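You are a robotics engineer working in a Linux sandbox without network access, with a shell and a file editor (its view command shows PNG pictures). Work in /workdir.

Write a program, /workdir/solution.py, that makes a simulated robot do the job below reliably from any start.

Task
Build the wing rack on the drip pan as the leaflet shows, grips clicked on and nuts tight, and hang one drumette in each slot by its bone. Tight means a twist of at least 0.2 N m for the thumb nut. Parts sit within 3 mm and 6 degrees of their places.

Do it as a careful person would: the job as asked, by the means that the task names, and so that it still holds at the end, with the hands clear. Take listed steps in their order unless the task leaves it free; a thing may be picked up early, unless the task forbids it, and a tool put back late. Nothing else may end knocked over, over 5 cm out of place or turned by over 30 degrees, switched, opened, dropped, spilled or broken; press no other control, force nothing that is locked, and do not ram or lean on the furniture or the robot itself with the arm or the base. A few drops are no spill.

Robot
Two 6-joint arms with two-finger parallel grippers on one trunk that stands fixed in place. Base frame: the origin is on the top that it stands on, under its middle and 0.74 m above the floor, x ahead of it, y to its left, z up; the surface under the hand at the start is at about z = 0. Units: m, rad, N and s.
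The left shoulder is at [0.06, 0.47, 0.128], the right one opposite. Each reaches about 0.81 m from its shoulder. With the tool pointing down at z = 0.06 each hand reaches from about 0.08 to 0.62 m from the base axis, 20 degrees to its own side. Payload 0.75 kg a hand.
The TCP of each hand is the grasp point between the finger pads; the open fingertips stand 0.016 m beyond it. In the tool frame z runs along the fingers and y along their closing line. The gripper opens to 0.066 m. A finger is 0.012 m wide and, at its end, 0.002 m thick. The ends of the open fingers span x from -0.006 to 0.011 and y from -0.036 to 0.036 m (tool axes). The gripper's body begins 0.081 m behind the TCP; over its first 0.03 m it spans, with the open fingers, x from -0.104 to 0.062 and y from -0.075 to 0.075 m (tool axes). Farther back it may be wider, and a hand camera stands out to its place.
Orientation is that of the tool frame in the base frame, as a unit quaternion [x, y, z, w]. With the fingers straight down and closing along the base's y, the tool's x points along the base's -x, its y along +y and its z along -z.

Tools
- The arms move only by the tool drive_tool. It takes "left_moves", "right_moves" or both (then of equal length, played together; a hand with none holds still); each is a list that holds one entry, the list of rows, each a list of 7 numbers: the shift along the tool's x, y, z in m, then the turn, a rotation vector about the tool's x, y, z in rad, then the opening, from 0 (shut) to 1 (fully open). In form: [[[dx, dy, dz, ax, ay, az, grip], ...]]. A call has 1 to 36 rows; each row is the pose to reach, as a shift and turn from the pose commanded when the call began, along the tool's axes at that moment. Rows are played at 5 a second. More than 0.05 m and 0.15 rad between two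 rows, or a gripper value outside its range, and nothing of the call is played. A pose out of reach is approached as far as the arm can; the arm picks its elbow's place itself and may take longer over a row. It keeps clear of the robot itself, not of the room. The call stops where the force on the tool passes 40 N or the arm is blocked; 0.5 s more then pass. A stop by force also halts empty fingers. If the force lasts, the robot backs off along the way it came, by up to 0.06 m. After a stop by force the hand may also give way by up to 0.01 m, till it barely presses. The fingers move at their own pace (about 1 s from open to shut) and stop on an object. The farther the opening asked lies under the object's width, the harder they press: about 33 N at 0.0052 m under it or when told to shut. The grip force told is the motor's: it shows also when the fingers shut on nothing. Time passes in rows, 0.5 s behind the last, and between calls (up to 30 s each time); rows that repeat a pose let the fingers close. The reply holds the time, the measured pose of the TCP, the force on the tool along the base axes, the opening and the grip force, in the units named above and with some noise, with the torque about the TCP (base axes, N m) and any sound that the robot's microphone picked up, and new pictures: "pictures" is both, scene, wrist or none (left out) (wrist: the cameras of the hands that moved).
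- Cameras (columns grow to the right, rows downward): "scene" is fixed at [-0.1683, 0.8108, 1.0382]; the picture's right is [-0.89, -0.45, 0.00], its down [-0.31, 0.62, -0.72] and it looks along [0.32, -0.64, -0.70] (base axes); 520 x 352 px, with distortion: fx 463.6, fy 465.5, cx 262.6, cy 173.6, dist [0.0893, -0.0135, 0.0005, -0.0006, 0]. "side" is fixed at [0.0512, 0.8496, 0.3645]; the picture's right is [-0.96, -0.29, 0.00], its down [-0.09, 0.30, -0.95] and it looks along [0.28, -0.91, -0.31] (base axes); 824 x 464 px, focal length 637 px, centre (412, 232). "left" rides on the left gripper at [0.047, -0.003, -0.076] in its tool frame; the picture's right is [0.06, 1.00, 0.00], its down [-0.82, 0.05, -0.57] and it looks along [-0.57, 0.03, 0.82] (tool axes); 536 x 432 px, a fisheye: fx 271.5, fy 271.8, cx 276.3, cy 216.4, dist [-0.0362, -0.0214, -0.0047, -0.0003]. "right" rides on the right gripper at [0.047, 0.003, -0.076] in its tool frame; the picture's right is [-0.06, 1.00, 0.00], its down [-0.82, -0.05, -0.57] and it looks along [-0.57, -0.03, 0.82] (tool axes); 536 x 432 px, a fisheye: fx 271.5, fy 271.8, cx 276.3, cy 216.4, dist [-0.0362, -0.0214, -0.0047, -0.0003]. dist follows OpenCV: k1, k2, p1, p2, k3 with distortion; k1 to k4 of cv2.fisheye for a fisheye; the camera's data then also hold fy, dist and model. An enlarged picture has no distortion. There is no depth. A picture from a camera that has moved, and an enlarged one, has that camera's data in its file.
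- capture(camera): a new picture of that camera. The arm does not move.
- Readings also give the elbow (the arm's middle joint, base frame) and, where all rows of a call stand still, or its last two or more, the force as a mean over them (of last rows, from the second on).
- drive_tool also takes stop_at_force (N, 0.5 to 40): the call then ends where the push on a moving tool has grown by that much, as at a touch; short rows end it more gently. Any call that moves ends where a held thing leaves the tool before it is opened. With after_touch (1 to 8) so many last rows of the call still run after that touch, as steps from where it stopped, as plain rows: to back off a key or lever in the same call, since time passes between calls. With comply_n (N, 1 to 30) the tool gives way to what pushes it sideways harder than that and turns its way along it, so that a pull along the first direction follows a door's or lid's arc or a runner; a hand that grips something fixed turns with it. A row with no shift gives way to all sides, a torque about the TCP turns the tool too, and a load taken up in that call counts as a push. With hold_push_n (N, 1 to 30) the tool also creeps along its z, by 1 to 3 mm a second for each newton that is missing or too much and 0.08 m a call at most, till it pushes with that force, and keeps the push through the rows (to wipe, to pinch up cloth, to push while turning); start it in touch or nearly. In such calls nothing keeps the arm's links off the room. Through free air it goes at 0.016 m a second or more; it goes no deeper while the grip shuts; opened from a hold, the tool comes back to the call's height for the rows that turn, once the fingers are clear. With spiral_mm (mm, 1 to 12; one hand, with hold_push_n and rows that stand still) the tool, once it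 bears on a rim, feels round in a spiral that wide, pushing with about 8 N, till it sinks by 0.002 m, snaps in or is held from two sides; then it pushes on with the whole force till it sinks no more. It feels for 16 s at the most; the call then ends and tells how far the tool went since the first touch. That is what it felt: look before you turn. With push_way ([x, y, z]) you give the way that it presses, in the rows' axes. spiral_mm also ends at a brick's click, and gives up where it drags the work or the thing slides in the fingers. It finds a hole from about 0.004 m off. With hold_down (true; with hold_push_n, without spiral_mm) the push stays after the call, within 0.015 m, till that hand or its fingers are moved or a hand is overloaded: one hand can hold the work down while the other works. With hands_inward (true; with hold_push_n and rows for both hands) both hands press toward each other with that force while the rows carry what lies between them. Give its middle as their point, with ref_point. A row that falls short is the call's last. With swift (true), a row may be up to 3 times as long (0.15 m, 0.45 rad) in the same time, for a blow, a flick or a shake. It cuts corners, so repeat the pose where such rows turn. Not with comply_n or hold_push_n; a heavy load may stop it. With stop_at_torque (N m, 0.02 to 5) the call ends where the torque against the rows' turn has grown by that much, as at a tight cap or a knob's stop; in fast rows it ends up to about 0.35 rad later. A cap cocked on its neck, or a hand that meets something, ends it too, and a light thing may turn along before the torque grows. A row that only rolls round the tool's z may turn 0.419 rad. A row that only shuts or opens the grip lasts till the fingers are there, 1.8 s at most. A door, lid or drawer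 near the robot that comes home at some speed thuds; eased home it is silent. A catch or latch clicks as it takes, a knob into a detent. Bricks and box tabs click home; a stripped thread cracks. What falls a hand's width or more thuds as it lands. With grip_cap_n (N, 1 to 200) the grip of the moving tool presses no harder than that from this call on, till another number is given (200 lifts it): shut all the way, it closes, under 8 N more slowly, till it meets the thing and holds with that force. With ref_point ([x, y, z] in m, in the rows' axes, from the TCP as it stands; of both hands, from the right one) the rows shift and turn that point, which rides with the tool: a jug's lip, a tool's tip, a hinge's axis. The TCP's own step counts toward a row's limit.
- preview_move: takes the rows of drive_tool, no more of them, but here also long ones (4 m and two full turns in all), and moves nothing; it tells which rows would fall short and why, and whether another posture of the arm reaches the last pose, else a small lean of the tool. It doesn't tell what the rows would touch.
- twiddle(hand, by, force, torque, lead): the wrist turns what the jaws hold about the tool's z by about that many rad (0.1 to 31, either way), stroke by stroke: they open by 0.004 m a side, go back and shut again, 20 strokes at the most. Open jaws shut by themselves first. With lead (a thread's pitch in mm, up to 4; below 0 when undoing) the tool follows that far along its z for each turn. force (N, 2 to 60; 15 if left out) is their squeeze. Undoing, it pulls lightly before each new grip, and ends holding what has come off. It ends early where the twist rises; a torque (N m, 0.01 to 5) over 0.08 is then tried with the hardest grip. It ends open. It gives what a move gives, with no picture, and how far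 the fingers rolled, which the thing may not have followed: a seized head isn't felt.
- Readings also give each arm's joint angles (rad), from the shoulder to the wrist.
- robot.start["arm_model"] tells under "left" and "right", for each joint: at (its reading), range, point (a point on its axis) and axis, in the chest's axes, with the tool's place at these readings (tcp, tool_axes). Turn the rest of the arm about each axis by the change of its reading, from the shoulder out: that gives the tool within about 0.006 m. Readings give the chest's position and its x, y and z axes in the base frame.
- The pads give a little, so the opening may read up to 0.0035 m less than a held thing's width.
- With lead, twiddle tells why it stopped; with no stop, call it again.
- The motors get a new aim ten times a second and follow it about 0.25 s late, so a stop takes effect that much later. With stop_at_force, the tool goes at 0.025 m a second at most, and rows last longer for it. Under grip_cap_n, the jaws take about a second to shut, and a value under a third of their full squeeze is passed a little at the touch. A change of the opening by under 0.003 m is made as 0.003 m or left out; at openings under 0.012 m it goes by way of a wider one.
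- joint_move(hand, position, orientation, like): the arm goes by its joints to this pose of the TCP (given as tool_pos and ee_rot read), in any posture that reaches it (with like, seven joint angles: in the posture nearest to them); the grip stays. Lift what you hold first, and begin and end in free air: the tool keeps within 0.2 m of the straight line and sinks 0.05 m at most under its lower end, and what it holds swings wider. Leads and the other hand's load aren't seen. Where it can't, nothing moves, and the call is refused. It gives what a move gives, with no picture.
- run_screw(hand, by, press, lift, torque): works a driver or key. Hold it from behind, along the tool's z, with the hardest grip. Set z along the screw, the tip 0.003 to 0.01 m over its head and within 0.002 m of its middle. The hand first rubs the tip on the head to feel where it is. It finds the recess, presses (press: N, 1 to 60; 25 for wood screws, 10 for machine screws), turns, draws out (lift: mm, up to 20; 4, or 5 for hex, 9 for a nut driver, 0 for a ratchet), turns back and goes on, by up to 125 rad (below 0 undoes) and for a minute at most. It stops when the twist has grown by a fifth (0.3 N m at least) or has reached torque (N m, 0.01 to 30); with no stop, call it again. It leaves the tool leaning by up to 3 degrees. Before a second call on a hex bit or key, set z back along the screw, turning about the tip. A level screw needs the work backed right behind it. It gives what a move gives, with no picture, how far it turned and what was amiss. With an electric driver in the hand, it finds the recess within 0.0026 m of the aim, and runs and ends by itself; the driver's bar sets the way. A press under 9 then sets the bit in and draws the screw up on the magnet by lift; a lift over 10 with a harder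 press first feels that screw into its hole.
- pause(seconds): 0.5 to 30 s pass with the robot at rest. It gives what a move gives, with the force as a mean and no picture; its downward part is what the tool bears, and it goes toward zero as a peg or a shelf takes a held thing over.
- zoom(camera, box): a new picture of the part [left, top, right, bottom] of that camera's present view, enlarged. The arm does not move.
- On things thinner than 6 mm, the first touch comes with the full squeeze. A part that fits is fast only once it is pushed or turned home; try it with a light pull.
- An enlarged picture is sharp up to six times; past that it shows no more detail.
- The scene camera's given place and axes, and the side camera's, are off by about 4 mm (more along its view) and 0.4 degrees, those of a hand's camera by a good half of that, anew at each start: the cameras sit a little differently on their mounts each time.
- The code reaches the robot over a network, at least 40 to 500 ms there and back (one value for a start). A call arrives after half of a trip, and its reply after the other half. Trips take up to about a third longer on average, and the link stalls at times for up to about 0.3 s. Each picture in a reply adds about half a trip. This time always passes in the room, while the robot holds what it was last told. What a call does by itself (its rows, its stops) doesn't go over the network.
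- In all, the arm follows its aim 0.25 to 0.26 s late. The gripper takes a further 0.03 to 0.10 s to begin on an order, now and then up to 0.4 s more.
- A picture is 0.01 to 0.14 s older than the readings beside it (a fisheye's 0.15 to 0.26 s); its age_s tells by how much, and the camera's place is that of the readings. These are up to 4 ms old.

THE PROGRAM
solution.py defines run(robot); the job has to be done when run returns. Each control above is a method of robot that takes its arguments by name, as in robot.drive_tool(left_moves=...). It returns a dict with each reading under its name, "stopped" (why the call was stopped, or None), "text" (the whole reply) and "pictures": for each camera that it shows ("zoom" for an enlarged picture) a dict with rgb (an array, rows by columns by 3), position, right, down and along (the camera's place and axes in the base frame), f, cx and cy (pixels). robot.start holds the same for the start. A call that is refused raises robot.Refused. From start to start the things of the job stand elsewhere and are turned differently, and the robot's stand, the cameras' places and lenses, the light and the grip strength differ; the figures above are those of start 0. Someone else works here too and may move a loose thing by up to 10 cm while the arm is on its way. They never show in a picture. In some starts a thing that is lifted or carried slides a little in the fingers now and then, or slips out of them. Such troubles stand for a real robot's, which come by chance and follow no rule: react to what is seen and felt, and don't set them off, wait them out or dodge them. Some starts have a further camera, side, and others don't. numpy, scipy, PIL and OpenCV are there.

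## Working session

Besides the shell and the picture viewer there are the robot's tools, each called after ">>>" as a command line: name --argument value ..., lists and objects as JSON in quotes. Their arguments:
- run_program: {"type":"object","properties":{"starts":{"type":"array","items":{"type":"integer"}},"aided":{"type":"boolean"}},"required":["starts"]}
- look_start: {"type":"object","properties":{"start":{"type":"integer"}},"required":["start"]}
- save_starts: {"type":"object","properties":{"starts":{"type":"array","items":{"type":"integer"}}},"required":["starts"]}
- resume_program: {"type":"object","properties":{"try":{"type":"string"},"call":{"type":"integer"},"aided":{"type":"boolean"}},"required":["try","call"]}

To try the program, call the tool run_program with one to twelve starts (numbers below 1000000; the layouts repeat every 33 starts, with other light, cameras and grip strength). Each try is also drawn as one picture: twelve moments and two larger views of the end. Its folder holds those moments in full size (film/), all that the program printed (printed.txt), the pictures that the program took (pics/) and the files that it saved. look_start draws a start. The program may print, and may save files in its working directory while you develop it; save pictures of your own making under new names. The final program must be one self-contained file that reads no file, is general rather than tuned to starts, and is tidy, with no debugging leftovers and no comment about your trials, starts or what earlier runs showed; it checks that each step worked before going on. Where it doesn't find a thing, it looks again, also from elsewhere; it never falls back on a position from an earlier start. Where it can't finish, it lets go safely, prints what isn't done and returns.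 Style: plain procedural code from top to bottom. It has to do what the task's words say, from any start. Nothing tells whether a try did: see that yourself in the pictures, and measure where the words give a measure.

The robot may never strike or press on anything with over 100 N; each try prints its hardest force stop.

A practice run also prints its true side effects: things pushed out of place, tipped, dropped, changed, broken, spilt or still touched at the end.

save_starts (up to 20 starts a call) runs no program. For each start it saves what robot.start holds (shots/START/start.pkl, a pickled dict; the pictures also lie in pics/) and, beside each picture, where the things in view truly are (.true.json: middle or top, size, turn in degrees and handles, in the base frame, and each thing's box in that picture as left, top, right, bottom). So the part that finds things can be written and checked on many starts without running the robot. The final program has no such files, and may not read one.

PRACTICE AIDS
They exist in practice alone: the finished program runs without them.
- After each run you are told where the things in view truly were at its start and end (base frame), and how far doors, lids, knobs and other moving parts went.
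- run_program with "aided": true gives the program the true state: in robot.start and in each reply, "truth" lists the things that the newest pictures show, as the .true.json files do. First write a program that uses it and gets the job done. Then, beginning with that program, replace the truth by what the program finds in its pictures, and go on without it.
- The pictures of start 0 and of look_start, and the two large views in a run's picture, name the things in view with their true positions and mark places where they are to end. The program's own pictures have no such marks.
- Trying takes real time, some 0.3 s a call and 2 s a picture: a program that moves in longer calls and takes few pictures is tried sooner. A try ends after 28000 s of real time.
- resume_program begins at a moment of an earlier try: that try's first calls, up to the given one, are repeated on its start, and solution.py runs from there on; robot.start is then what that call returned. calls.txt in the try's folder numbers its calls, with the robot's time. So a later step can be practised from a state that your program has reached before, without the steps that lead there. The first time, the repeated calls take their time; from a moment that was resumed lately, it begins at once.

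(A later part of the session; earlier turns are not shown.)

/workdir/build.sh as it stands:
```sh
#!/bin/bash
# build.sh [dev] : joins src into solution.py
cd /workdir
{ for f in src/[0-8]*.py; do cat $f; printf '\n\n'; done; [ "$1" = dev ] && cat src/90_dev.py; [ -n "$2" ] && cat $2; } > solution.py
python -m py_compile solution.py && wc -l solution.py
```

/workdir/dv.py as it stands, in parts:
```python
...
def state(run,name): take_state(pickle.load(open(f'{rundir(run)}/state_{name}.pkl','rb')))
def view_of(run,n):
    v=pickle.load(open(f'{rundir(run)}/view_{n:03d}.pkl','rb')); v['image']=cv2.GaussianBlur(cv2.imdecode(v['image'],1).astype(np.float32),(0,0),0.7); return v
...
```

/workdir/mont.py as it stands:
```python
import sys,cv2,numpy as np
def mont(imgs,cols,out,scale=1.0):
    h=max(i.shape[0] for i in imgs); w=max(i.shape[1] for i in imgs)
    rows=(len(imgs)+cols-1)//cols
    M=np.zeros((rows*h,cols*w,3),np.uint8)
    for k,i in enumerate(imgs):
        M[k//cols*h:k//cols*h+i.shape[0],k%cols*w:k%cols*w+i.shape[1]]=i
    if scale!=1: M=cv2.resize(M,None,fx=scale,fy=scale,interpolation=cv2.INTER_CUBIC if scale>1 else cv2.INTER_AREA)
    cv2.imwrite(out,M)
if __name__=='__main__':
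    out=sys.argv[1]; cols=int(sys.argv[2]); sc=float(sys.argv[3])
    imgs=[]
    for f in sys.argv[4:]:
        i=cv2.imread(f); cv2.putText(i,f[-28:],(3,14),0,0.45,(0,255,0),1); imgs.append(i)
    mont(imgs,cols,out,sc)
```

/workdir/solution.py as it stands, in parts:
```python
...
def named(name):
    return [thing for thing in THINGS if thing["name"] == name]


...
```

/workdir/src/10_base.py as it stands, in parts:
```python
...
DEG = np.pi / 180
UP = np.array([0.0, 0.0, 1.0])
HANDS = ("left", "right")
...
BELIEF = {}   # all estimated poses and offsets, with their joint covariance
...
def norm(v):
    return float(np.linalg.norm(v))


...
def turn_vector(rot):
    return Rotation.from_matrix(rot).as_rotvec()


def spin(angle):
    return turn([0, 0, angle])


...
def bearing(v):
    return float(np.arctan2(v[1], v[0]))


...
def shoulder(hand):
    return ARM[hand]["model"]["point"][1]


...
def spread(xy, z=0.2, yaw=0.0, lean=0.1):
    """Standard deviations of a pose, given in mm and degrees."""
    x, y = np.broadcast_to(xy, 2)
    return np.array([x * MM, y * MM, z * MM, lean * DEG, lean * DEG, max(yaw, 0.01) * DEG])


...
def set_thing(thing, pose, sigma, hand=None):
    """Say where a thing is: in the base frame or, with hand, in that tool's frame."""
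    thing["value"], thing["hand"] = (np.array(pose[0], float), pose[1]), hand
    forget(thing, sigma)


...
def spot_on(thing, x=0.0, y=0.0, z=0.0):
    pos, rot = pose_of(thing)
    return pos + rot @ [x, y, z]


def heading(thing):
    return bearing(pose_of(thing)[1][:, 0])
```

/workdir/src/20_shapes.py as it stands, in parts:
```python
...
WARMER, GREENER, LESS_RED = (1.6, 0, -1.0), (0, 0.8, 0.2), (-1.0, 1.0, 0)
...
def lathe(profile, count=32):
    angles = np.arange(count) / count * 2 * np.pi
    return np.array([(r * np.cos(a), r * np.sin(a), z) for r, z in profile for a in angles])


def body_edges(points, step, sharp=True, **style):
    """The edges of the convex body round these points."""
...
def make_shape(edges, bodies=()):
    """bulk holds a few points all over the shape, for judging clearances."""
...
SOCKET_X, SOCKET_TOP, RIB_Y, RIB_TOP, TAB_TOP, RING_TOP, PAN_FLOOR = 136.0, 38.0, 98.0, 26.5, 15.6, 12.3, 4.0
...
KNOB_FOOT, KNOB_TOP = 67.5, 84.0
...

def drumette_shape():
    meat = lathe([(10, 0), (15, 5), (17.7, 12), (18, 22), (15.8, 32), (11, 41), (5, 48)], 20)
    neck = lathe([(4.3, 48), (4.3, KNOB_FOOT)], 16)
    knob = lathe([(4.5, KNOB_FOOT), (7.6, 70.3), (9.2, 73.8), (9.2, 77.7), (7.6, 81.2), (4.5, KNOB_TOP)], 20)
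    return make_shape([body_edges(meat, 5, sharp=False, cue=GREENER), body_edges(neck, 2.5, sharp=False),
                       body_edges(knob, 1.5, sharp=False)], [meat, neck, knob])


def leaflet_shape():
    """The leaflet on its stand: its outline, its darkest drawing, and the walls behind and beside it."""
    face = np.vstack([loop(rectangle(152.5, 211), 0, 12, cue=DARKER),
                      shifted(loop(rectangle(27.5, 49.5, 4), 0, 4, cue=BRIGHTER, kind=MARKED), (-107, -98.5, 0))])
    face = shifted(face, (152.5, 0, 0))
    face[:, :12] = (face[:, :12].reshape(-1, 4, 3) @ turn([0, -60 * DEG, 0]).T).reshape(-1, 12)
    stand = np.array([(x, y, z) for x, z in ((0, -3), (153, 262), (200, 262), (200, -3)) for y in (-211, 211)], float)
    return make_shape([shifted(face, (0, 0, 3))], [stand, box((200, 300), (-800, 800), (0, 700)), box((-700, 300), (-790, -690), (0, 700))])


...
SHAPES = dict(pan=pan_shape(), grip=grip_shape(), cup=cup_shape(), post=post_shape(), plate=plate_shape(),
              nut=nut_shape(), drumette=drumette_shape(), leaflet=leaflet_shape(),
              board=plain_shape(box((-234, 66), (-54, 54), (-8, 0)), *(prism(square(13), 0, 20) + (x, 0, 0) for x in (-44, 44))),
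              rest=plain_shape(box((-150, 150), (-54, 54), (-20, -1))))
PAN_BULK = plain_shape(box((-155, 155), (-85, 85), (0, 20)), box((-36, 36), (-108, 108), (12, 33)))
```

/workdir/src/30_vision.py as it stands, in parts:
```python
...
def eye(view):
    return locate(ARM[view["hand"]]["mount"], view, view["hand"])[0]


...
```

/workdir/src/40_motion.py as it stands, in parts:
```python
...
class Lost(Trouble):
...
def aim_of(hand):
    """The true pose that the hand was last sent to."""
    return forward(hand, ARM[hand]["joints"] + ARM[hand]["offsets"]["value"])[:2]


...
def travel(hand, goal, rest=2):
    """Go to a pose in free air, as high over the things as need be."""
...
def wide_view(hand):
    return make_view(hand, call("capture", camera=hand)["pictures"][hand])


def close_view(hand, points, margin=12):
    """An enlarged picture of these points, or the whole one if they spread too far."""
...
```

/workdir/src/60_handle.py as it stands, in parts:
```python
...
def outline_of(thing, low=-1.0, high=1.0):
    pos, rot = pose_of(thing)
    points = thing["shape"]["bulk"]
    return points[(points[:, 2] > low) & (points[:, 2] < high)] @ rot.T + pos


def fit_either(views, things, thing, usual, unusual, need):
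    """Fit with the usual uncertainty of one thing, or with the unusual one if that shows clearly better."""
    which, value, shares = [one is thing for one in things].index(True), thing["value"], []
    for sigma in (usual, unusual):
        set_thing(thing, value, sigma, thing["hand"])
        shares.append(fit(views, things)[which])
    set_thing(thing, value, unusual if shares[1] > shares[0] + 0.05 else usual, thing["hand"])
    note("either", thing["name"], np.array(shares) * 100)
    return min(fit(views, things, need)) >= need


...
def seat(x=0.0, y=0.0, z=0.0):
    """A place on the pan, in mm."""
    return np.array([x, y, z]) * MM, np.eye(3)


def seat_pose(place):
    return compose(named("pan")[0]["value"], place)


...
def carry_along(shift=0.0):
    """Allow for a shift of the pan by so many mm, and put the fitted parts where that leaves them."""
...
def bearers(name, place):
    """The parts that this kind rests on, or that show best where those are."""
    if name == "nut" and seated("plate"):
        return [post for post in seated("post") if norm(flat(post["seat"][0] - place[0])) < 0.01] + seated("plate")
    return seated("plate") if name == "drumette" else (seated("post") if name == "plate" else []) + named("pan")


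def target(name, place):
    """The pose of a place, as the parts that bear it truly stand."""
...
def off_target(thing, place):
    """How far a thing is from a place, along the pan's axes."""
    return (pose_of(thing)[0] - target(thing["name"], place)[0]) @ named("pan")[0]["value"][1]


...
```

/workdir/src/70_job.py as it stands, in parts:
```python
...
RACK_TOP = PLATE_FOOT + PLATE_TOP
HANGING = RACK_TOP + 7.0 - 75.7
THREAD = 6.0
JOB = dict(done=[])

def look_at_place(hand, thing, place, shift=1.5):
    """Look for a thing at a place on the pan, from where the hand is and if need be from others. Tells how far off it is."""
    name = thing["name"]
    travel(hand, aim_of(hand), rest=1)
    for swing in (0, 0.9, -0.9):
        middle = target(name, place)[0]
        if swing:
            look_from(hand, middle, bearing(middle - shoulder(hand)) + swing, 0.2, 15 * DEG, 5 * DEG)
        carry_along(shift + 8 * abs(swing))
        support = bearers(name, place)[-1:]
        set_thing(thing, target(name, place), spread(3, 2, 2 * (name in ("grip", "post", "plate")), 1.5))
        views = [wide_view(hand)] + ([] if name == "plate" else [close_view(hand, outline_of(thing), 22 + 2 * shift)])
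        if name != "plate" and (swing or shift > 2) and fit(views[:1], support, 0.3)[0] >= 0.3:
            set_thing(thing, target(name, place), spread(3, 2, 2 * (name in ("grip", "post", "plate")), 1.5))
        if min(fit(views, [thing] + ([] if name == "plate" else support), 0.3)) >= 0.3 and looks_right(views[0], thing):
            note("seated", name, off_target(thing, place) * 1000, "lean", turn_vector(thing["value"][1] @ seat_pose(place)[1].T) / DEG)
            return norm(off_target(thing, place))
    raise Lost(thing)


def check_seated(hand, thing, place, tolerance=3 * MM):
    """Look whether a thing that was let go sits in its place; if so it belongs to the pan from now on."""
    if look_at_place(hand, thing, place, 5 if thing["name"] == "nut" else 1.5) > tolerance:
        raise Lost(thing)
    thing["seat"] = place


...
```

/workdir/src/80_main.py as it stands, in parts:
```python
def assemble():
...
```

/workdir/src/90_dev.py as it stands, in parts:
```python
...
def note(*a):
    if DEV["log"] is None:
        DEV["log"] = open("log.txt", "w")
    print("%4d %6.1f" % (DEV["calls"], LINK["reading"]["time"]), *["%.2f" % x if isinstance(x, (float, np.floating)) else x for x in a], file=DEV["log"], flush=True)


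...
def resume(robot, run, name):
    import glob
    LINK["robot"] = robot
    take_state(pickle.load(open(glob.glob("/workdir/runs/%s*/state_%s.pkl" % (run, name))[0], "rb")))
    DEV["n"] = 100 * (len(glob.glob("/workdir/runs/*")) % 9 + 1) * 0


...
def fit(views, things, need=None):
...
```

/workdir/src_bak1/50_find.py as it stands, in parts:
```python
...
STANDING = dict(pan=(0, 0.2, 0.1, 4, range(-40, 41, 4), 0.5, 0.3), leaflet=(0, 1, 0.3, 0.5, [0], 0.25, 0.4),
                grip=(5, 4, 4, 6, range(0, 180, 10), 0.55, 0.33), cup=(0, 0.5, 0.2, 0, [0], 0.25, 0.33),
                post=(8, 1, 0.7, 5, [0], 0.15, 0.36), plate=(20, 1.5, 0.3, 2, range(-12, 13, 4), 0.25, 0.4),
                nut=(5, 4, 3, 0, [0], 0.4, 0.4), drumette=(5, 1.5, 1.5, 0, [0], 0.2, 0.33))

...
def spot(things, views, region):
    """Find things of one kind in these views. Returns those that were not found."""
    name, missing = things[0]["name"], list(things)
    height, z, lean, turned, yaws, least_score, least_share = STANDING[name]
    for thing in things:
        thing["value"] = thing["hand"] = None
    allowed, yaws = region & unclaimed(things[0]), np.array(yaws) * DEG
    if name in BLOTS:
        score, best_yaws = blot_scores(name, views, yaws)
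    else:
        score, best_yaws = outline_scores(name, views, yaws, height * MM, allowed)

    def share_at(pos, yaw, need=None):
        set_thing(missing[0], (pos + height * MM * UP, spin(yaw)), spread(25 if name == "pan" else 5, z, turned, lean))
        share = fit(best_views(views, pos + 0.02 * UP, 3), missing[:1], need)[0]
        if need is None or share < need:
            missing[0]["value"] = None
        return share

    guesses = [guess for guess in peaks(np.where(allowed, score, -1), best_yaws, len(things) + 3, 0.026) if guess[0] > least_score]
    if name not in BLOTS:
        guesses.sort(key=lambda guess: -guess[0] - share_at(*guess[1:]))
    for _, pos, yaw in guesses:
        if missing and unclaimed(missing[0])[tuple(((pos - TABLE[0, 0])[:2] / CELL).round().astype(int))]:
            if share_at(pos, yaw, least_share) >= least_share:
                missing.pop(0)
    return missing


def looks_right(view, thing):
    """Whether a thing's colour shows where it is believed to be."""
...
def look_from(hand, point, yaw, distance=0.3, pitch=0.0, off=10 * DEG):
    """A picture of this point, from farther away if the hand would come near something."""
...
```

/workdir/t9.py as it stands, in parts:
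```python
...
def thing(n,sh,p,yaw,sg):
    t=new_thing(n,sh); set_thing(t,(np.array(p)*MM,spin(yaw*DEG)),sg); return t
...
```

View /workdir/v/a.png

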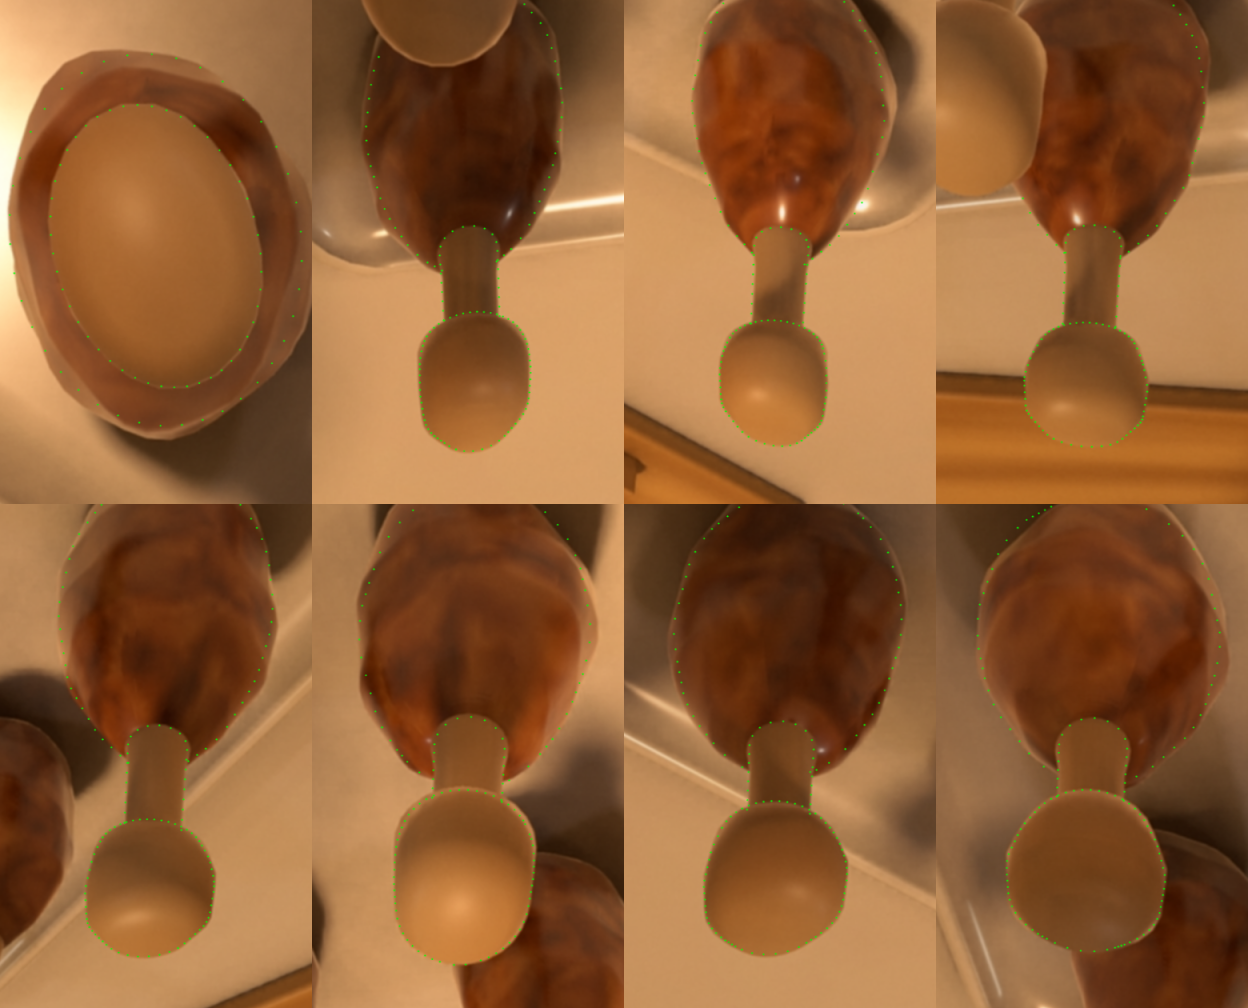

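```bash
cd /workdir && python - <<'E'
s=open('src/20_shapes.py').read()
a=s.index('def drumette_shape'); b=s.index('def leaflet_shape')
s=s[:a]+'''def drumette_shape(yaw=None):
    """Meat and knuckle are oval, their long axis at this yaw; without one, round."""
    def oval(rings, count):
        sizes = [((a + b) / 2, (a + b) / 2, z) if yaw is None else (a, b, z) for a, b, z in rings]
        return np.vstack([lathe([(1, 1)], count) * size for size in sizes]) @ spin(yaw or 0).T

    meat = oval([(10, 9.5, 0), (15.1, 13.7, 4.2), (17.2, 16, 10), (18.1, 16.8, 20), (16.1, 14.4, 31.5), (11.7, 11, 40.6), (6, 5.6, 48)], 20)
    knob = oval([(4.5, 4.5, KNOB_FOOT), (8.2, 8.3, 69.3), (9, 8.4, 71.3), (10, 8.2, 75), (9.4, 7.7, 80), (6.7, 5.5, 83.2), (2.5, 2, KNOB_TOP)], 24)
    neck = lathe([(4.7, 48), (4.3, KNOB_FOOT)], 16)
    return make_shape([body_edges(meat, 5, sharp=False, cue=GREENER), body_edges(neck, 2.5, sharp=False),
                       body_edges(knob, 1.5, sharp=False)], [meat, neck, knob])


'''+s[b:]
s=s.replace("PAN_BULK = ","OVAL_DRUMETTES = [drumette_shape(yaw * DEG) for yaw in range(0, 180, 30)]\nPAN_BULK = ")
open('src/20_shapes.py','w').write(s)
E
cat > t57.py <<'E'
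from dv import *
state('029','end')
ds = sorted([d for d in named("drumette") if d["value"][0][1] > 0], key=lambda d: -d["value"][0][0])
d=ds[0]
print([len(s['edges']) for s in OVAL_DRUMETTES],[len(s['solids'][2]) for s in OVAL_DRUMETTES])
for run,ns in (('029',[7,9,11,13,15,17,19,8,10,12,14,1]),('028',[1,4,7,10])):
  for n in ns:
    v=view_of(run,n); out=[]; t=time.time()
    for S in [SHAPES['drumette']]+OVAL_DRUMETTES:
        d['shape']=S; set_thing(d,(np.array([.328,.331,.005]),np.eye(3)),spread(4,1.5,8,.3)); out.append(fit([v],[d])[0])
    d['shape']=OVAL_DRUMETTES[np.argmax(out[1:])]
    cov=BELIEF['cov'].copy(); vals=[e['value'] for e in BELIEF['estimates']]
    fit([v],[d],0.0)
    print(run,n,round(v['lens']['f']),np.array(out),np.argmax(out[1:])*30+round(heading(d)/DEG),spot_on(d,z=.075)*1000,'%.1fs'%(time.time()-t))
    BELIEF['cov']=cov
    for e,x in zip(BELIEF['estimates'],vals): e['value']=x
E
python t57.py
```

```text
[1364, 1364, 1364, 1364, 1364, 1364] [290, 290, 290, 290, 290, 290]
029 7 272 [0.69 0.71 0.66 0.64 0.59 0.67 0.71] 158 [332.14 329.98  78.95] 0.3s
029 9 272 [0.65 0.68 0.67 0.59 0.62 0.62 0.67] -6 [332.14 327.59  78.43] 0.2s
029 11 272 [0.55 0.6  0.58 0.51 0.5  0.55 0.58] -8 [330.42 328.82  79.03] 0.3s
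029 13 272 [0.59 0.62 0.58 0.53 0.57 0.59 0.62] -8 [330.26 329.37  79.2 ] 0.2s
029 15 272 [0.57 0.64 0.59 0.52 0.45 0.62 0.65] 157 [331.2  329.15  80.7 ] 0.3s
029 17 272 [0.64 0.71 0.69 0.52 0.55 0.66 0.71] -10 [330.46 329.52  79.62] 0.3s
029 19 272 [0.55 0.59 0.57 0.51 0.47 0.56 0.59] 154 [330.31 328.88  80.25] 0.2s
029 8 958 [0.36 0.56 0.42 0.42 0.35 0.38 0.57] 167 [329.12 329.73  81.48] 0.4s
029 10 1054 [0.45 0.51 0.36 0.36 0.38 0.36 0.51] -10 [329.68 330.99  81.13] 0.4s
029 12 1025 [0.36 0.51 0.45 0.33 0.29 0.44 0.51] -10 [330.81 331.94  81.17] 0.4s
029 14 995 [0.35 0.49 0.32 0.32 0.34 0.35 0.46] -13 [332.11 330.77  81.22] 0.4s
029 1 1068 [0.2  0.51 0.25 0.2  0.13 0.2  0.46] -11 [331.05 330.03  81.59] 0.4s
028 1 943 [0.26 0.44 0.27 0.24 0.2  0.37 0.45] 158 [329.47 330.63  82.84] 0.4s
028 4 940 [0.29 0.44 0.32 0.24 0.22 0.39 0.44] -11 [330.2  330.17  80.9 ] 0.4s
028 7 934 [0.29 0.44 0.31 0.23 0.23 0.38 0.45] 156 [329.73 330.66  82.26] 0.3s
028 10 940 [0.29 0.45 0.31 0.21 0.22 0.39 0.45] -11 [330.28 330.13  81.17] 0.4s
```

```bash
cd /workdir && python - <<'E'
s=open('src/50_find.py').read()
s=s.replace("drumette=(5, 1.5, 1.5, 0, [0], 0.2, 0.33)","drumette=(5, 1.5, 1.5, 10, [0], 0.2, 0.3)")
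s=s.replace('''    for thing in things:
        thing["value"] = thing["hand"] = None
    allowed''','''    for thing in things:
        thing.update(value=None, hand=None, shape=SHAPES[name])
    allowed''')
open('src/50_find.py','w').write(s)
s=open('src/60_handle.py').read()
s=s.replace('''def fit_either(''','''def match_oval(views, thing):
    """Give a drumette the oval shape that suits these views best."""
    def share(shape):
        thing["shape"] = shape
        return fit(views, [thing])[0]

    if thing["name"] == "drumette":
        thing["shape"] = max(OVAL_DRUMETTES, key=share)


def fit_either(''')
s=s.replace('''        set_thing(thing, value, sigma, thing["hand"])
        shares.append''','''        set_thing(thing, value, sigma, thing["hand"])
        if sigma is usual:
            match_oval(views, thing)
        shares.append''')
open('src/60_handle.py','w').write(s)
s=open('src/70_job.py').read()
a=s.index('def look_at_place'); b=s.index('def check_seated')
s=s[:a]+'''def look_at_place(hand, thing, place, shift=1.5):
    """Look for a thing at a place on the pan, from where the hand is and if need be from others. Tells how far off it is."""
    name = thing["name"]
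    sigma, support = spread(3, 2, STANDING[name][3] / 2, 1.5), [] if name == "plate" else bearers(name, place)[-1:]
    travel(hand, aim_of(hand), rest=1)
    for swing in (0, 0.9, -0.9):
        middle = target(name, place)[0] + thing["shape"]["bulk"][:, 2].max() * UP
        views = [look_from(hand, middle, bearing(middle - shoulder(hand)) + swing, 0.19, 15 * DEG, 5 * DEG) if swing else wide_view(hand)]
        carry_along(8 if swing else shift)
        set_thing(thing, target(name, place), sigma)
        if support and (swing or shift > 2) and fit(views, support, 0.3)[0] >= 0.3:
            set_thing(thing, target(name, place), sigma)
        if support:
            views.append(close_view(hand, outline_of(thing), 25))
        match_oval(views, thing)
        if min(fit(views, [thing] + support, 0.3)) >= 0.3 and looks_right(views[0], thing):
            note("seated", name, off_target(thing, place) * 1000, "lean", turn_vector(thing["value"][1] @ seat_pose(place)[1].T) / DEG)
            return norm(off_target(thing, place))
    raise Lost(thing)


'''+s[b:]
s=s.replace("HANGING = RACK_TOP + 7.0 - 75.7","HANGING = RACK_TOP - 68.3")
open('src/70_job.py','w').write(s)
E
cat > x.py <<'E'
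def _run(robot):
    resume(robot, "027", "fit023_19")
    nut = [n for n in named("nut") if not n["seat"]][0]
    nut["seat"] = seat(SOCKET_X, 0, RACK_TOP); JOB["done"].append("nut 2")
    JOB["done"] += [f"{h} drumette {k}" for h in HANDS for k in (3, 4, 5)] + ["right drumette 2"]
    assemble()
E
./build.sh dev x.py
```

```text
1978 solution.py
```

>>> resume_program --try "027_start0" --call 582

```text
start 0: the program ran to its end; ended at 1216 s after 157 calls; force stops 0; side effects: none; picture: runs/030_start0/film.png
truly, at the start (base frame, m): drip pan middle [0.373, -0.04, 0.019], turned -90.0 degrees; steam cup middle [0.094, -0.151, 0.014], turned -116.0 degrees; rack post middle [0.416, -0.235, 0.07], turned -93.0 degrees; rack post middle [0.504, -0.24, 0.07], turned -93.0 degrees; slotted rack plate middle [0.321, 0.145, 0.03], turned -90.0 degrees; glazed drumette middle [0.192, 0.358, 0.047], turned 104.0 degrees; glazed drumette middle [0.207, 0.298, 0.047], turned 171.0 degrees; glazed drumette middle [0.256, 0.374, 0.047], turned -122.0 degrees; glazed drumette middle [0.272, 0.314, 0.047], turned -55.0 degrees; glazed drumette middle [0.321, 0.391, 0.047], turned 12.0 degrees; glazed drumette middle [0.336, 0.331, 0.047], turned 79.0 degrees; glazed drumette middle [0.285, -0.425, 0.047], turned 144.0 degrees; glazed drumette middle [0.309, -0.482, 0.047], turned -149.0 degrees; glazed drumette middle [0.346, -0.4, 0.047], turned -82.0 degrees; glazed drumette middle [0.371, -0.456, 0.047], turned -15.0 degrees; glazed drumette middle [0.407, -0.373, 0.047], turned 52.0 degrees
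truly, at the end (base frame, m): drip pan middle [0.26, -0.045, 0.019], turned -89.0 degrees; steam cup middle [0.26, -0.046, 0.018], turned -146.0 degrees; rack post middle [0.396, -0.043, 0.066], turned 0.0 degrees; rack post middle [0.123, -0.048, 0.066], turned 0.0 degrees; slotted rack plate middle [0.259, -0.044, 0.121], turned -89.0 degrees; glazed drumette middle [0.192, 0.358, 0.047], turned 104.0 degrees; glazed drumette middle [0.152, -0.016, 0.088], turned 124.0 degrees; glazed drumette middle [0.256, 0.374, 0.047], turned -122.0 degrees; glazed drumette middle [0.32, -0.015, 0.088], turned -89.0 degrees; glazed drumette middle [0.321, 0.391, 0.047], turned 12.0 degrees; glazed drumette middle [0.363, -0.013, 0.088], turned 65.0 degrees; glazed drumette middle [0.285, -0.425, 0.047], turned 144.0 degrees; glazed drumette middle [0.309, -0.482, 0.047], turned -149.0 degrees; glazed drumette middle [0.346, -0.4, 0.047], turned -82.0 degrees; glazed drumette middle [0.365, -0.071, 0.088], turned 77.0 degrees; glazed drumette middle [0.407, -0.373, 0.047], turned 52.0 degrees
Traceback (most recent call last):
  File "solution.py", line 1839, in install
    return check_seated(hand, thing, goal)
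  File "solution.py", line 1630, in check_seated
    raise Lost(thing)
<run_path>.Lost: a drumette is not where it was

During handling of the above exception, another exception occurred:

Traceback (most recent call last):
  File "solution.py", line 1967, in run
    _run(robot)
    ~~~~^^^^^^^
  File "solution.py", line 1978, in _run
    assemble()
    ~~~~~~~~^^
  File "solution.py", line 1862, in assemble
    step(*details)
    ~~~~^^^^^^^^^^
  File "solution.py", line 1843, in install
    find_again(lost.thing)
    ~~~~~~~~~~^^^^^^^^^^^^
  File "solution.py", line 1295, in find_again
    raise Trouble(f"a {thing['name']} is not to be seen")
<run_path>.Trouble: a drumette is not to be seen
```

```bash
cd /workdir && cut -c1-200 runs/030_start0/log.txt | grep -v "stroke\|state" | head -80
```

```text
 582  977.0 STEP left drumette 1
 582  977.0 plan drumette left cost 1.68 {'pitch': 10, 'offset': 0, 'opening': 0.038} to [105.   29.7  45.7] from [329.3 329.5   4.3]
 585  986.8 either drumette [46.2 46.4]
 585  986.8 fit 001_1 drumette 0.46 d[0.8 1.1 2.1] r[  0.2  -0.1 -10.5] 
 588  991.6 take drumette miss [-0.6 -0.3 -0.1] width 16.30 force 33.30 moved [-0.8  1.1 -1.1]
 592  998.3 either drumette [40.1 42.2]
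 592  998.3 fit 003_2 drumette 0.40 d[-1.6  0.6  0.4] r[-0.   0.6  0.1] plate 0.55 d[ 0.2 -1.2  0.6] r[ 0.1  0.1 -0.1] 
 598 1008.0 hang miss [-0.3 -0.5  0. ] in [-1.3  1.3  8.4] [-2.8, 5.2, -0.6]
 599 1009.1 hang down [-1.   1.  -0.3] [2.4, -2.8, 5.5]
 604 1013.4 fit 005_3 drumette 0.44 d[-0.6  0.5  1.4] r[-0.1 -0.8  5.1] plate 0.60 d[0.1 0.1 0.5] r[0.1 0.2 0.2] 
 606 1017.0 fit 006_4 plate 0.70 d[-0.5  0.1 -0.3] r[-0.2 -0.1  0.1] 
 607 1017.0 fit 007_5 drumette 0.48 d[-1.6  0.5  1.7] r[ 0.7 -0.1  1.7] plate 0.61 d[0.3 0.1 0.1] r[ 0.1  0.1 -0.1] 
 607 1017.0 seated drumette [-1.8  0.4  1.7] lean [ 0.5 -0.1  1.8]
 607 1017.0 STEP left drumette 2
 607 1017.0 plan drumette left cost 0.84 {'pitch': 10, 'offset': 0, 'opening': 0.038} to [63.  29.7 45.7] from [265.8 313.6   3.2]
 609 1021.4 either drumette [41. 41.]
 609 1021.4 fit 008_6 drumette 0.42 d[0.6 0.7 2.8] r[ 0.4 -0.3  6.7] 
 615 1029.7 take drumette miss [ 0.5 -0.1  0.6] width 16.30 force 32.40 moved [-0.3  1.8 -0.8]
 619 1036.3 either drumette [33.5 35.9]
 619 1036.3 fit 010_7 drumette 0.34 d[-1.  -0.   0.7] r[ 0.6 -0.2 -0. ] plate 0.53 d[ 0.  -0.1  1. ] r[ 0.1 -0.1 -0.4] 
 626 1047.2 hang miss [ 0.3 -0.5 -0.5] in [-0.7  1.6  8.4] [-1.3, 5.2, -1.9]
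 627 1048.2 hang down [-0.6  0.4  2.2] [1.1, -0.9, 0.1]
 632 1052.5 fit 012_8 drumette 0.47 d[ 0.2 -2.1 -0.3] r[-1.4 -1.1 -1.8] plate 0.58 d[ 0.2 -0.2  0.6] r[0.3 0.1 0.5] 
 632 1052.5 seated drumette [ 0.3 -2.8 -1. ] lean [-1.4 -1.1 -2.1]
 632 1052.5 STEP left drumette 6
 632 1052.5 plan drumette left cost 1.46 {'pitch': 0, 'offset': 0, 'opening': 0.038} to [-105.    29.7   45.7] from [200.3 295.9   6.1]
 634 1057.1 either drumette [45.7 45.6]
 634 1057.1 fit 013_9 drumette 0.45 d[1.7 1.2 0.7] r[-0.4  0.2 19.6] 
 647 1072.4 take drumette miss [ 0.3 -1.7 -1.1] width 16.30 force 32.90 moved [ 1.1 -0.3  1.8]
 651 1079.0 either drumette [41.5 43.6]
 651 1079.0 fit 015_10 drumette 0.42 d[-0.6  0.2  2.7] r[0.2 0.1 0.4] plate 0.61 d[-0.3  0.7  0.2] r[-0.4  0.1  0.1] 
 659 1090.8 hang miss [ 0.3  0.2 -0.2] in [0.5 1.3 7.7] [-0.3, 5.1, -1.5]
 660 1091.8 hang down [-0.  -0.2 -0.3] [0.3, -2.9, 3.8]
 665 1096.2 fit 017_11 drumette 0.50 d[ 0.1 -0.1 -0.6] r[ 0.2 -0.5  3.5] plate 0.65 d[ 0.7 -0.1  0.9] r[-0.2  0.2  0. ] 
 667 1101.4 fit 018_12 plate 0.66 d[-0.4 -0.3 -0.1] r[-0.   0.2 -0. ] 
 668 1101.4 fit 019_13 drumette 0.46 d[-0.3  1.1  0.4] r[ 0.4 -0.7 -8.9] plate 0.65 d[ 0.5 -0.1  0.1] r[0. 0. 0.] 
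 668 1101.4 seated drumette [-0.7  1.2  0.3] lean [ 0.4 -0.5 -8.9]
 668 1101.4 STEP right drumette 1
 668 1101.4 plan drumette right cost 0.84 {'pitch': 10, 'offset': 0, 'opening': 0.038} to [105.  -29.7  45.7] from [ 363.3 -457.     5.8]
 671 1108.1 either drumette [34.3 40.4]
 671 1108.1 fit 020_14 drumette 0.35 d[ 0.6  1.8 -0.4] r[ 0.5 -0.  -0.1] 
 676 1115.0 take drumette miss [ 0.7 -0.4  1.5] width 16.30 force 32.90 moved [-0.8 -0.7 -1.3]
 680 1122.2 either drumette [38.2 35.5]
 680 1122.2 fit 022_15 drumette 0.38 d[-1.2  0.2  0.6] r[-0.1 -0.6 -0. ] plate 0.78 d[-1.1  0.8  0.2] r[-0.1  0.1 -0.1] 
 685 1131.0 hang miss [-0.2 -0.1 -0. ] in [ 0.2 -0.4  7.2] [-2.6, -3.1, -2.1]
 686 1132.0 hang down [0.4 0.7 2.2] [0.5, -0.8, 0.3]
 691 1136.7 fit 024_16 drumette 0.52 d[-0.6 -1.5  2. ] r[-0.4  0.4 10.3] plate 0.70 d[-0.  -0.1  0.1] r[-0.2  0.   0.1] 
 693 1139.4 fit 025_17 plate 0.72 d[ 0.3 -0.1  0.1] r[ 0.   0.1 -0.2] 
 694 1139.4 fit 026_18 drumette 0.54 d[-0.7  0.2 -0.1] r[-0.2  0.4 -5. ] plate 0.70 d[-0.2 -0.1 -0. ] r[ 0.1  0.1 -0. ] 
 696 1144.5 fit 027_19 plate 0.72 d[-0.5  0.1 -0.1] r[ 0.  -0.   0.1] 
 697 1144.5 fit 028_20 drumette 0.43 d[ 0.7 -0.9 -4.1] r[-1.   0.1  3.6] plate 0.68 d[0.3 0.  0.1] r[-0.2  0.1  0.1] 
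 697 1144.5 seated drumette [ 0.4 -0.9 -4.1] lean [-1.   0.1  3.5]
 697 1144.5 LOST a drumette is not where it was
 721 1187.7   * drive_tool None left hand out of reach, approached as far as the arm can: row 9 (row 9: joint 5 at its end (1 is at the shoulder); short by 0.013 m and 0.017 rad)
 739 1215.4 fit 046_21 drumette 0.24 d[0. 0. 0.] r[0. 0. 0.] REJECTED
 739 1215.4 fit 043_22 drumette 0.28 d[0. 0. 0.] r[0. 0. 0.] REJECTED
 739 1215.4 fit 037_23 drumette 0.01 d[0. 0. 0.] r[0. 0. 0.] REJECTED
 739 1215.4 fit 035_24 drumette 0.08 d[0. 0. 0.] r[0. 0. 0.] REJECTED
 739 1215.4 Traceback (most recent call last):
  File "solution.py", line 1839, in install
    return check_seated(hand, thing, goal)
  File "solution.py", line 1630, in check_seated
    raise Lost(thing)
<run_path>.Lost: a drumette is not where it was

During handling of the above exception, another exception occurred:

Traceback (most recent call last):
  File "solution.py", line 1967, in run
    _run(robot)
    ~~~~^^^^^^^
  File "solution.py", line 1978, in _run
    assemble()
    ~~~~~~~~^^
  File "solution.py", line 1862, in assemble
    step(*details)
    ~~~~^^^^^^^^^^
  File "solution.py", line 1843, in install
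    find_again(lost.thing)
    ~~~~~~~~~~^^^^^^^^^^^^
```

```bash
cd /workdir && ls && wc -l src/*.py && cat build.sh && cat src/10_base.py
```

```text
__pycache__
ba.py
ba1.pkl
build.sh
cal.pkl
cal_007_start0.pkl
cal_007_start4.pkl
cal_b0.pkl
cal_b4.pkl
cam.py
dv.py
e4.py
edge.py
explore2.py
explore3.py
explore_head.py
fakebot.py
fv.py
kin.py
ld.py
mont.py
ms.py
pics
runs
shots
solution.py
src
src_bak1
st.py
start0
t1.py
t10.py
t11.py
t12.py
t13.py
t14.py
t15.py
t16.py
t17.py
t18.py
t19.py
t2.py
t20.py
t21.py
t22.py
t23.py
t24.py
t25.py
t26.py
t27.py
t28.py
t29.py
t3.py
t30.py
t31.py
t32.py
t33.py
t4.py
t40.py
t41.py
t42.py
t43.py
t44.py
t45.py
t46.py
t5.py
t50.py
t51.py
t52.py
t53.py
t54.py
t55.py
t56.py
t57.py
t6.py
t7.py
t8.py
t9.py
v
x.py
  286 src/10_base.py
  212 src/20_shapes.py
  235 src/30_vision.py
  256 src/40_motion.py
   23 src/45_setup.py
  283 src/50_find.py
  286 src/60_handle.py
  260 src/70_job.py
   14 src/80_main.py
   99 src/90_dev.py
 1954 total
#!/bin/bash
# build.sh [dev] : joins src into solution.py
cd /workdir
{ for f in src/[0-8]*.py; do cat $f; printf '\n\n'; done; [ "$1" = dev ] && cat src/90_dev.py; [ -n "$2" ] && cat $2; } > solution.py
python -m py_compile solution.py && wc -l solution.py
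from functools import lru_cache

import cv2
import numpy as np
from scipy.spatial import ConvexHull
from scipy.spatial.transform import Rotation

MM = 0.001
DEG = np.pi / 180
UP = np.array([0.0, 0.0, 1.0])
HANDS = ("left", "right")
RANDOM = np.random.default_rng(0)

LINK = {}     # the robot and its latest readings
ARM = {}      # per hand: joint model, calibration, what it was told last
BELIEF = {}   # all estimated poses and offsets, with their joint covariance
THINGS = []   # the estimates that stand for things on the table
FIXTURES = []  # (pose, shape) of what never moves


# ---------------------------------------------------------------- geometry

def unit(v):
    v = np.asarray(v, float)
    return v / (np.linalg.norm(v, axis=-1, keepdims=True) + 1e-12)


def norm(v):
    return float(np.linalg.norm(v))


def skew(v):
    return np.array([[0, -v[2], v[1]], [v[2], 0, -v[0]], [-v[1], v[0], 0.0]])


def turn(vector):
    return cv2.Rodrigues(np.asarray(vector, float))[0]


def turn_vector(rot):
    return Rotation.from_matrix(rot).as_rotvec()


def spin(angle):
    return turn([0, 0, angle])


def wrap(angle, period=2 * np.pi):
    return (angle + period / 2) % period - period / 2


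def ramp(value, zero, one):
    return np.clip((value - zero) / (one - zero), 0, 1)


def bearing(v):
    return float(np.arctan2(v[1], v[0]))


def flat(v):
    return np.array([v[0], v[1], 0.0])


def turn_onto(a, b):
    """The rotation vector of the shortest turn from direction a to direction b."""
    axis = np.cross(a, b)
    return unit(axis) * np.arctan2(norm(axis), np.dot(a, b))


def orthonormal(rot):
    u, _, vt = np.linalg.svd(rot)
    return u @ vt


def compose(a, b):
    return a[0] + a[1] @ b[0], a[1] @ b[1]


def inverse(a):
    return -a[1].T @ a[0], a[1].T


def turned_by(pose, yaw):
    return pose[0], pose[1] @ spin(yaw)


def pointing_down(yaw, pitch=0.0):
    """Tool axes. At yaw 0 the camera side faces -x; a positive pitch swings the fingers away from it."""
    return spin(yaw) @ np.diag([-1.0, 1.0, -1.0]) @ turn([0, -pitch, 0])


def yaw_and_lean(rot):
    lean = turn_onto(-UP, rot[:, 2])
    return bearing(-(turn(-lean) @ rot)[:, 0]), lean


# ---------------------------------------------------------------- kinematics

JOINTS = [0, 1, 3, 4, 5, 6]
WRIST_TO_TCP = 0.2
UPPER_ARM, FOREARM, WRIST_REACH = 0.306, 0.3, 0.599
ELBOW_ROOM = 0.07   # how far outward of its shoulder an elbow may swing: a wall may stand there


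def forward(hand, q):
    """Tool position and axes, and each joint's axis and a point on it."""
    model = ARM[hand]["model"]
    rot, shift, axes, points = np.eye(3), np.zeros(3), [], []
    for axis, point, change in zip(model["axis"], model["point"], q - model["at"]):
        axes.append(rot @ axis)
        points.append(rot @ point + shift)
        step = turn(axis * change)
        shift = shift + rot @ (point - step @ point)
        rot = rot @ step
    return rot @ model["tcp"] + shift, rot @ model["rot"], np.array(axes), np.array(points)


def jacobian(axes, points, about):
    return np.vstack([np.cross(axes, about - points).T, axes.T])


def solve_joints(hand, pose, q):
    for _ in range(40):
        pos, rot, axes, points = forward(hand, q)
        error = np.r_[pose[0] - pos, turn_vector(pose[1] @ rot.T)]
        if np.abs(error).max() < 2e-6:
            break
        jac = jacobian(axes, points, pos)
        step = np.linalg.solve(jac.T @ jac + 1e-6 * np.eye(6), jac.T @ error)
        q = q + step * min(1.0, 0.3 / (np.abs(step).max() + 1e-12))
    return q


def read_pose(hand):
    reading = LINK["reading"]
    return np.array(reading[hand + "_tool_pos"]), Rotation.from_quat(reading[hand + "_ee_rot"]).as_matrix()


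def read_joints(hand):
    return solve_joints(hand, read_pose(hand), np.array(LINK["reading"][hand + "_joint angles"])[JOINTS])


def opening(hand):
    return LINK["reading"][hand + "_grip_width"]


def tool_pose(hand):
    """Where the tool truly is, by the readings and the calibration."""
    return forward(hand, read_joints(hand) + ARM[hand]["offsets"]["value"])[:2]


def other(hand):
    return HANDS[hand == "left"]


def side_of(hand):
    return 1 if hand == "left" else -1


def shoulder(hand):
    return ARM[hand]["model"]["point"][1]


def wrist_of(hand, pose):
    return pose[0] - WRIST_TO_TCP * pose[1][:, 2] - shoulder(hand)


def reach_limits(hand, wrist):
    """The least and greatest level distance from the shoulder for a wrist at this height and bearing."""
    back = min(ELBOW_ROOM / max(-side_of(hand) * unit(flat(wrist))[1], 1e-6), 0.16)
    least = np.sqrt(max(FOREARM ** 2 - (wrist[2] - np.sqrt(UPPER_ARM ** 2 - back ** 2)) ** 2, 0)) - back
    return max(least, 0.125), np.sqrt(max(WRIST_REACH ** 2 - wrist[2] ** 2, 0.02))


def spare_reach(hand, pose):
    wrist = wrist_of(hand, pose)
    least, greatest = reach_limits(hand, wrist)
    return min(norm(wrist[:2]) - least, greatest - norm(wrist[:2]))


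def within_reach(hand, pose):
    """The pose, shifted toward or away from the shoulder if the arm needs that."""
    wrist = wrist_of(hand, pose)
    return pose[0] - flat(wrist) + np.clip(norm(wrist[:2]), *reach_limits(hand, wrist)) * unit(flat(wrist)), pose[1]


def roll_of(hand, pose):
    """About how far the wrist has to roll for this pose."""
    return wrap(yaw_and_lean(pose[1])[0] - bearing(wrist_of(hand, pose)))


# ---------------------------------------------------------------- cameras

def camera_pose(picture):
    axes = np.column_stack([picture["right"], picture["down"], picture["along"]])
    return np.array(picture["position"], float), orthonormal(axes)


def to_pixels(lens, points):
    """Points in the camera's axes to pixels."""
    x, y, z = points[..., 0], points[..., 1], points[..., 2]
    if lens.get("model") == "fisheye":
        radius = np.hypot(x, y) + 1e-9
        angle = np.minimum(np.arctan2(radius, z), 1.35)
        k, square = lens["dist"], angle * angle
        scale = angle * (1 + square * (k[0] + square * (k[1] + square * (k[2] + square * k[3])))) / radius
    else:
        scale = 1 / np.maximum(z, 1e-4)
    return np.stack([lens["f"] * x * scale + lens["cx"], lens.get("fy", lens["f"]) * y * scale + lens["cy"]], -1)


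def to_rays(lens, pixels):
    pixels = np.asarray(pixels, float)
    a = (pixels[..., 0] - lens["cx"]) / lens["f"]
    b = (pixels[..., 1] - lens["cy"]) / lens.get("fy", lens["f"])
    if lens.get("model") != "fisheye":
        return unit(np.stack([a, b, np.ones_like(a)], -1))
    bent, k = np.hypot(a, b) + 1e-9, lens["dist"]
    angle = bent
    for _ in range(10):
        square = np.minimum(angle, 1.35) ** 2
        angle = bent / (1 + square * (k[0] + square * (k[1] + square * (k[2] + square * k[3]))))
    return np.stack([a / bent * np.sin(angle), b / bent * np.sin(angle), np.cos(angle)], -1)


# ---------------------------------------------------------------- what is believed

def new_estimate(sigma, **fields):
    size, count = len(BELIEF["cov"]), len(sigma)
    BELIEF["cov"] = np.pad(BELIEF["cov"], (0, count))
    estimate = dict(fields, index=np.arange(size, size + count))
    BELIEF["estimates"].append(estimate)
    forget(estimate, sigma)
    return estimate


def forget(estimate, sigma):
    """Cut an estimate loose from all others and give it this uncertainty."""
    index, cov = estimate["index"], BELIEF["cov"]
    cov[index, :] = cov[:, index] = 0
    cov[index, index] = np.square(sigma)


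def loosen(estimate, sigma):
    index = estimate["index"]
    BELIEF["cov"][index, index] += np.square(sigma)


def doubt(estimate):
    return np.sqrt(np.diag(BELIEF["cov"])[estimate["index"]])


def nudged(value, step):
    if isinstance(value, tuple):
        return value[0] + step[:3], turn(step[3:]) @ value[1]
    return value + step


def spread(xy, z=0.2, yaw=0.0, lean=0.1):
    """Standard deviations of a pose, given in mm and degrees."""
    x, y = np.broadcast_to(xy, 2)
    return np.array([x * MM, y * MM, z * MM, lean * DEG, lean * DEG, max(yaw, 0.01) * DEG])


def new_thing(name, shape):
    THINGS.append(new_estimate(spread(1), name=name, shape=shape, value=None, hand=None, seat=None))
    return THINGS[-1]


def set_thing(thing, pose, sigma, hand=None):
    """Say where a thing is: in the base frame or, with hand, in that tool's frame."""
    thing["value"], thing["hand"] = (np.array(pose[0], float), pose[1]), hand
    forget(thing, sigma)


def pose_of(thing):
    return compose(tool_pose(thing["hand"]), thing["value"]) if thing["hand"] else thing["value"]


def spot_on(thing, x=0.0, y=0.0, z=0.0):
    pos, rot = pose_of(thing)
    return pos + rot @ [x, y, z]


def heading(thing):
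    return bearing(pose_of(thing)[1][:, 0])
```

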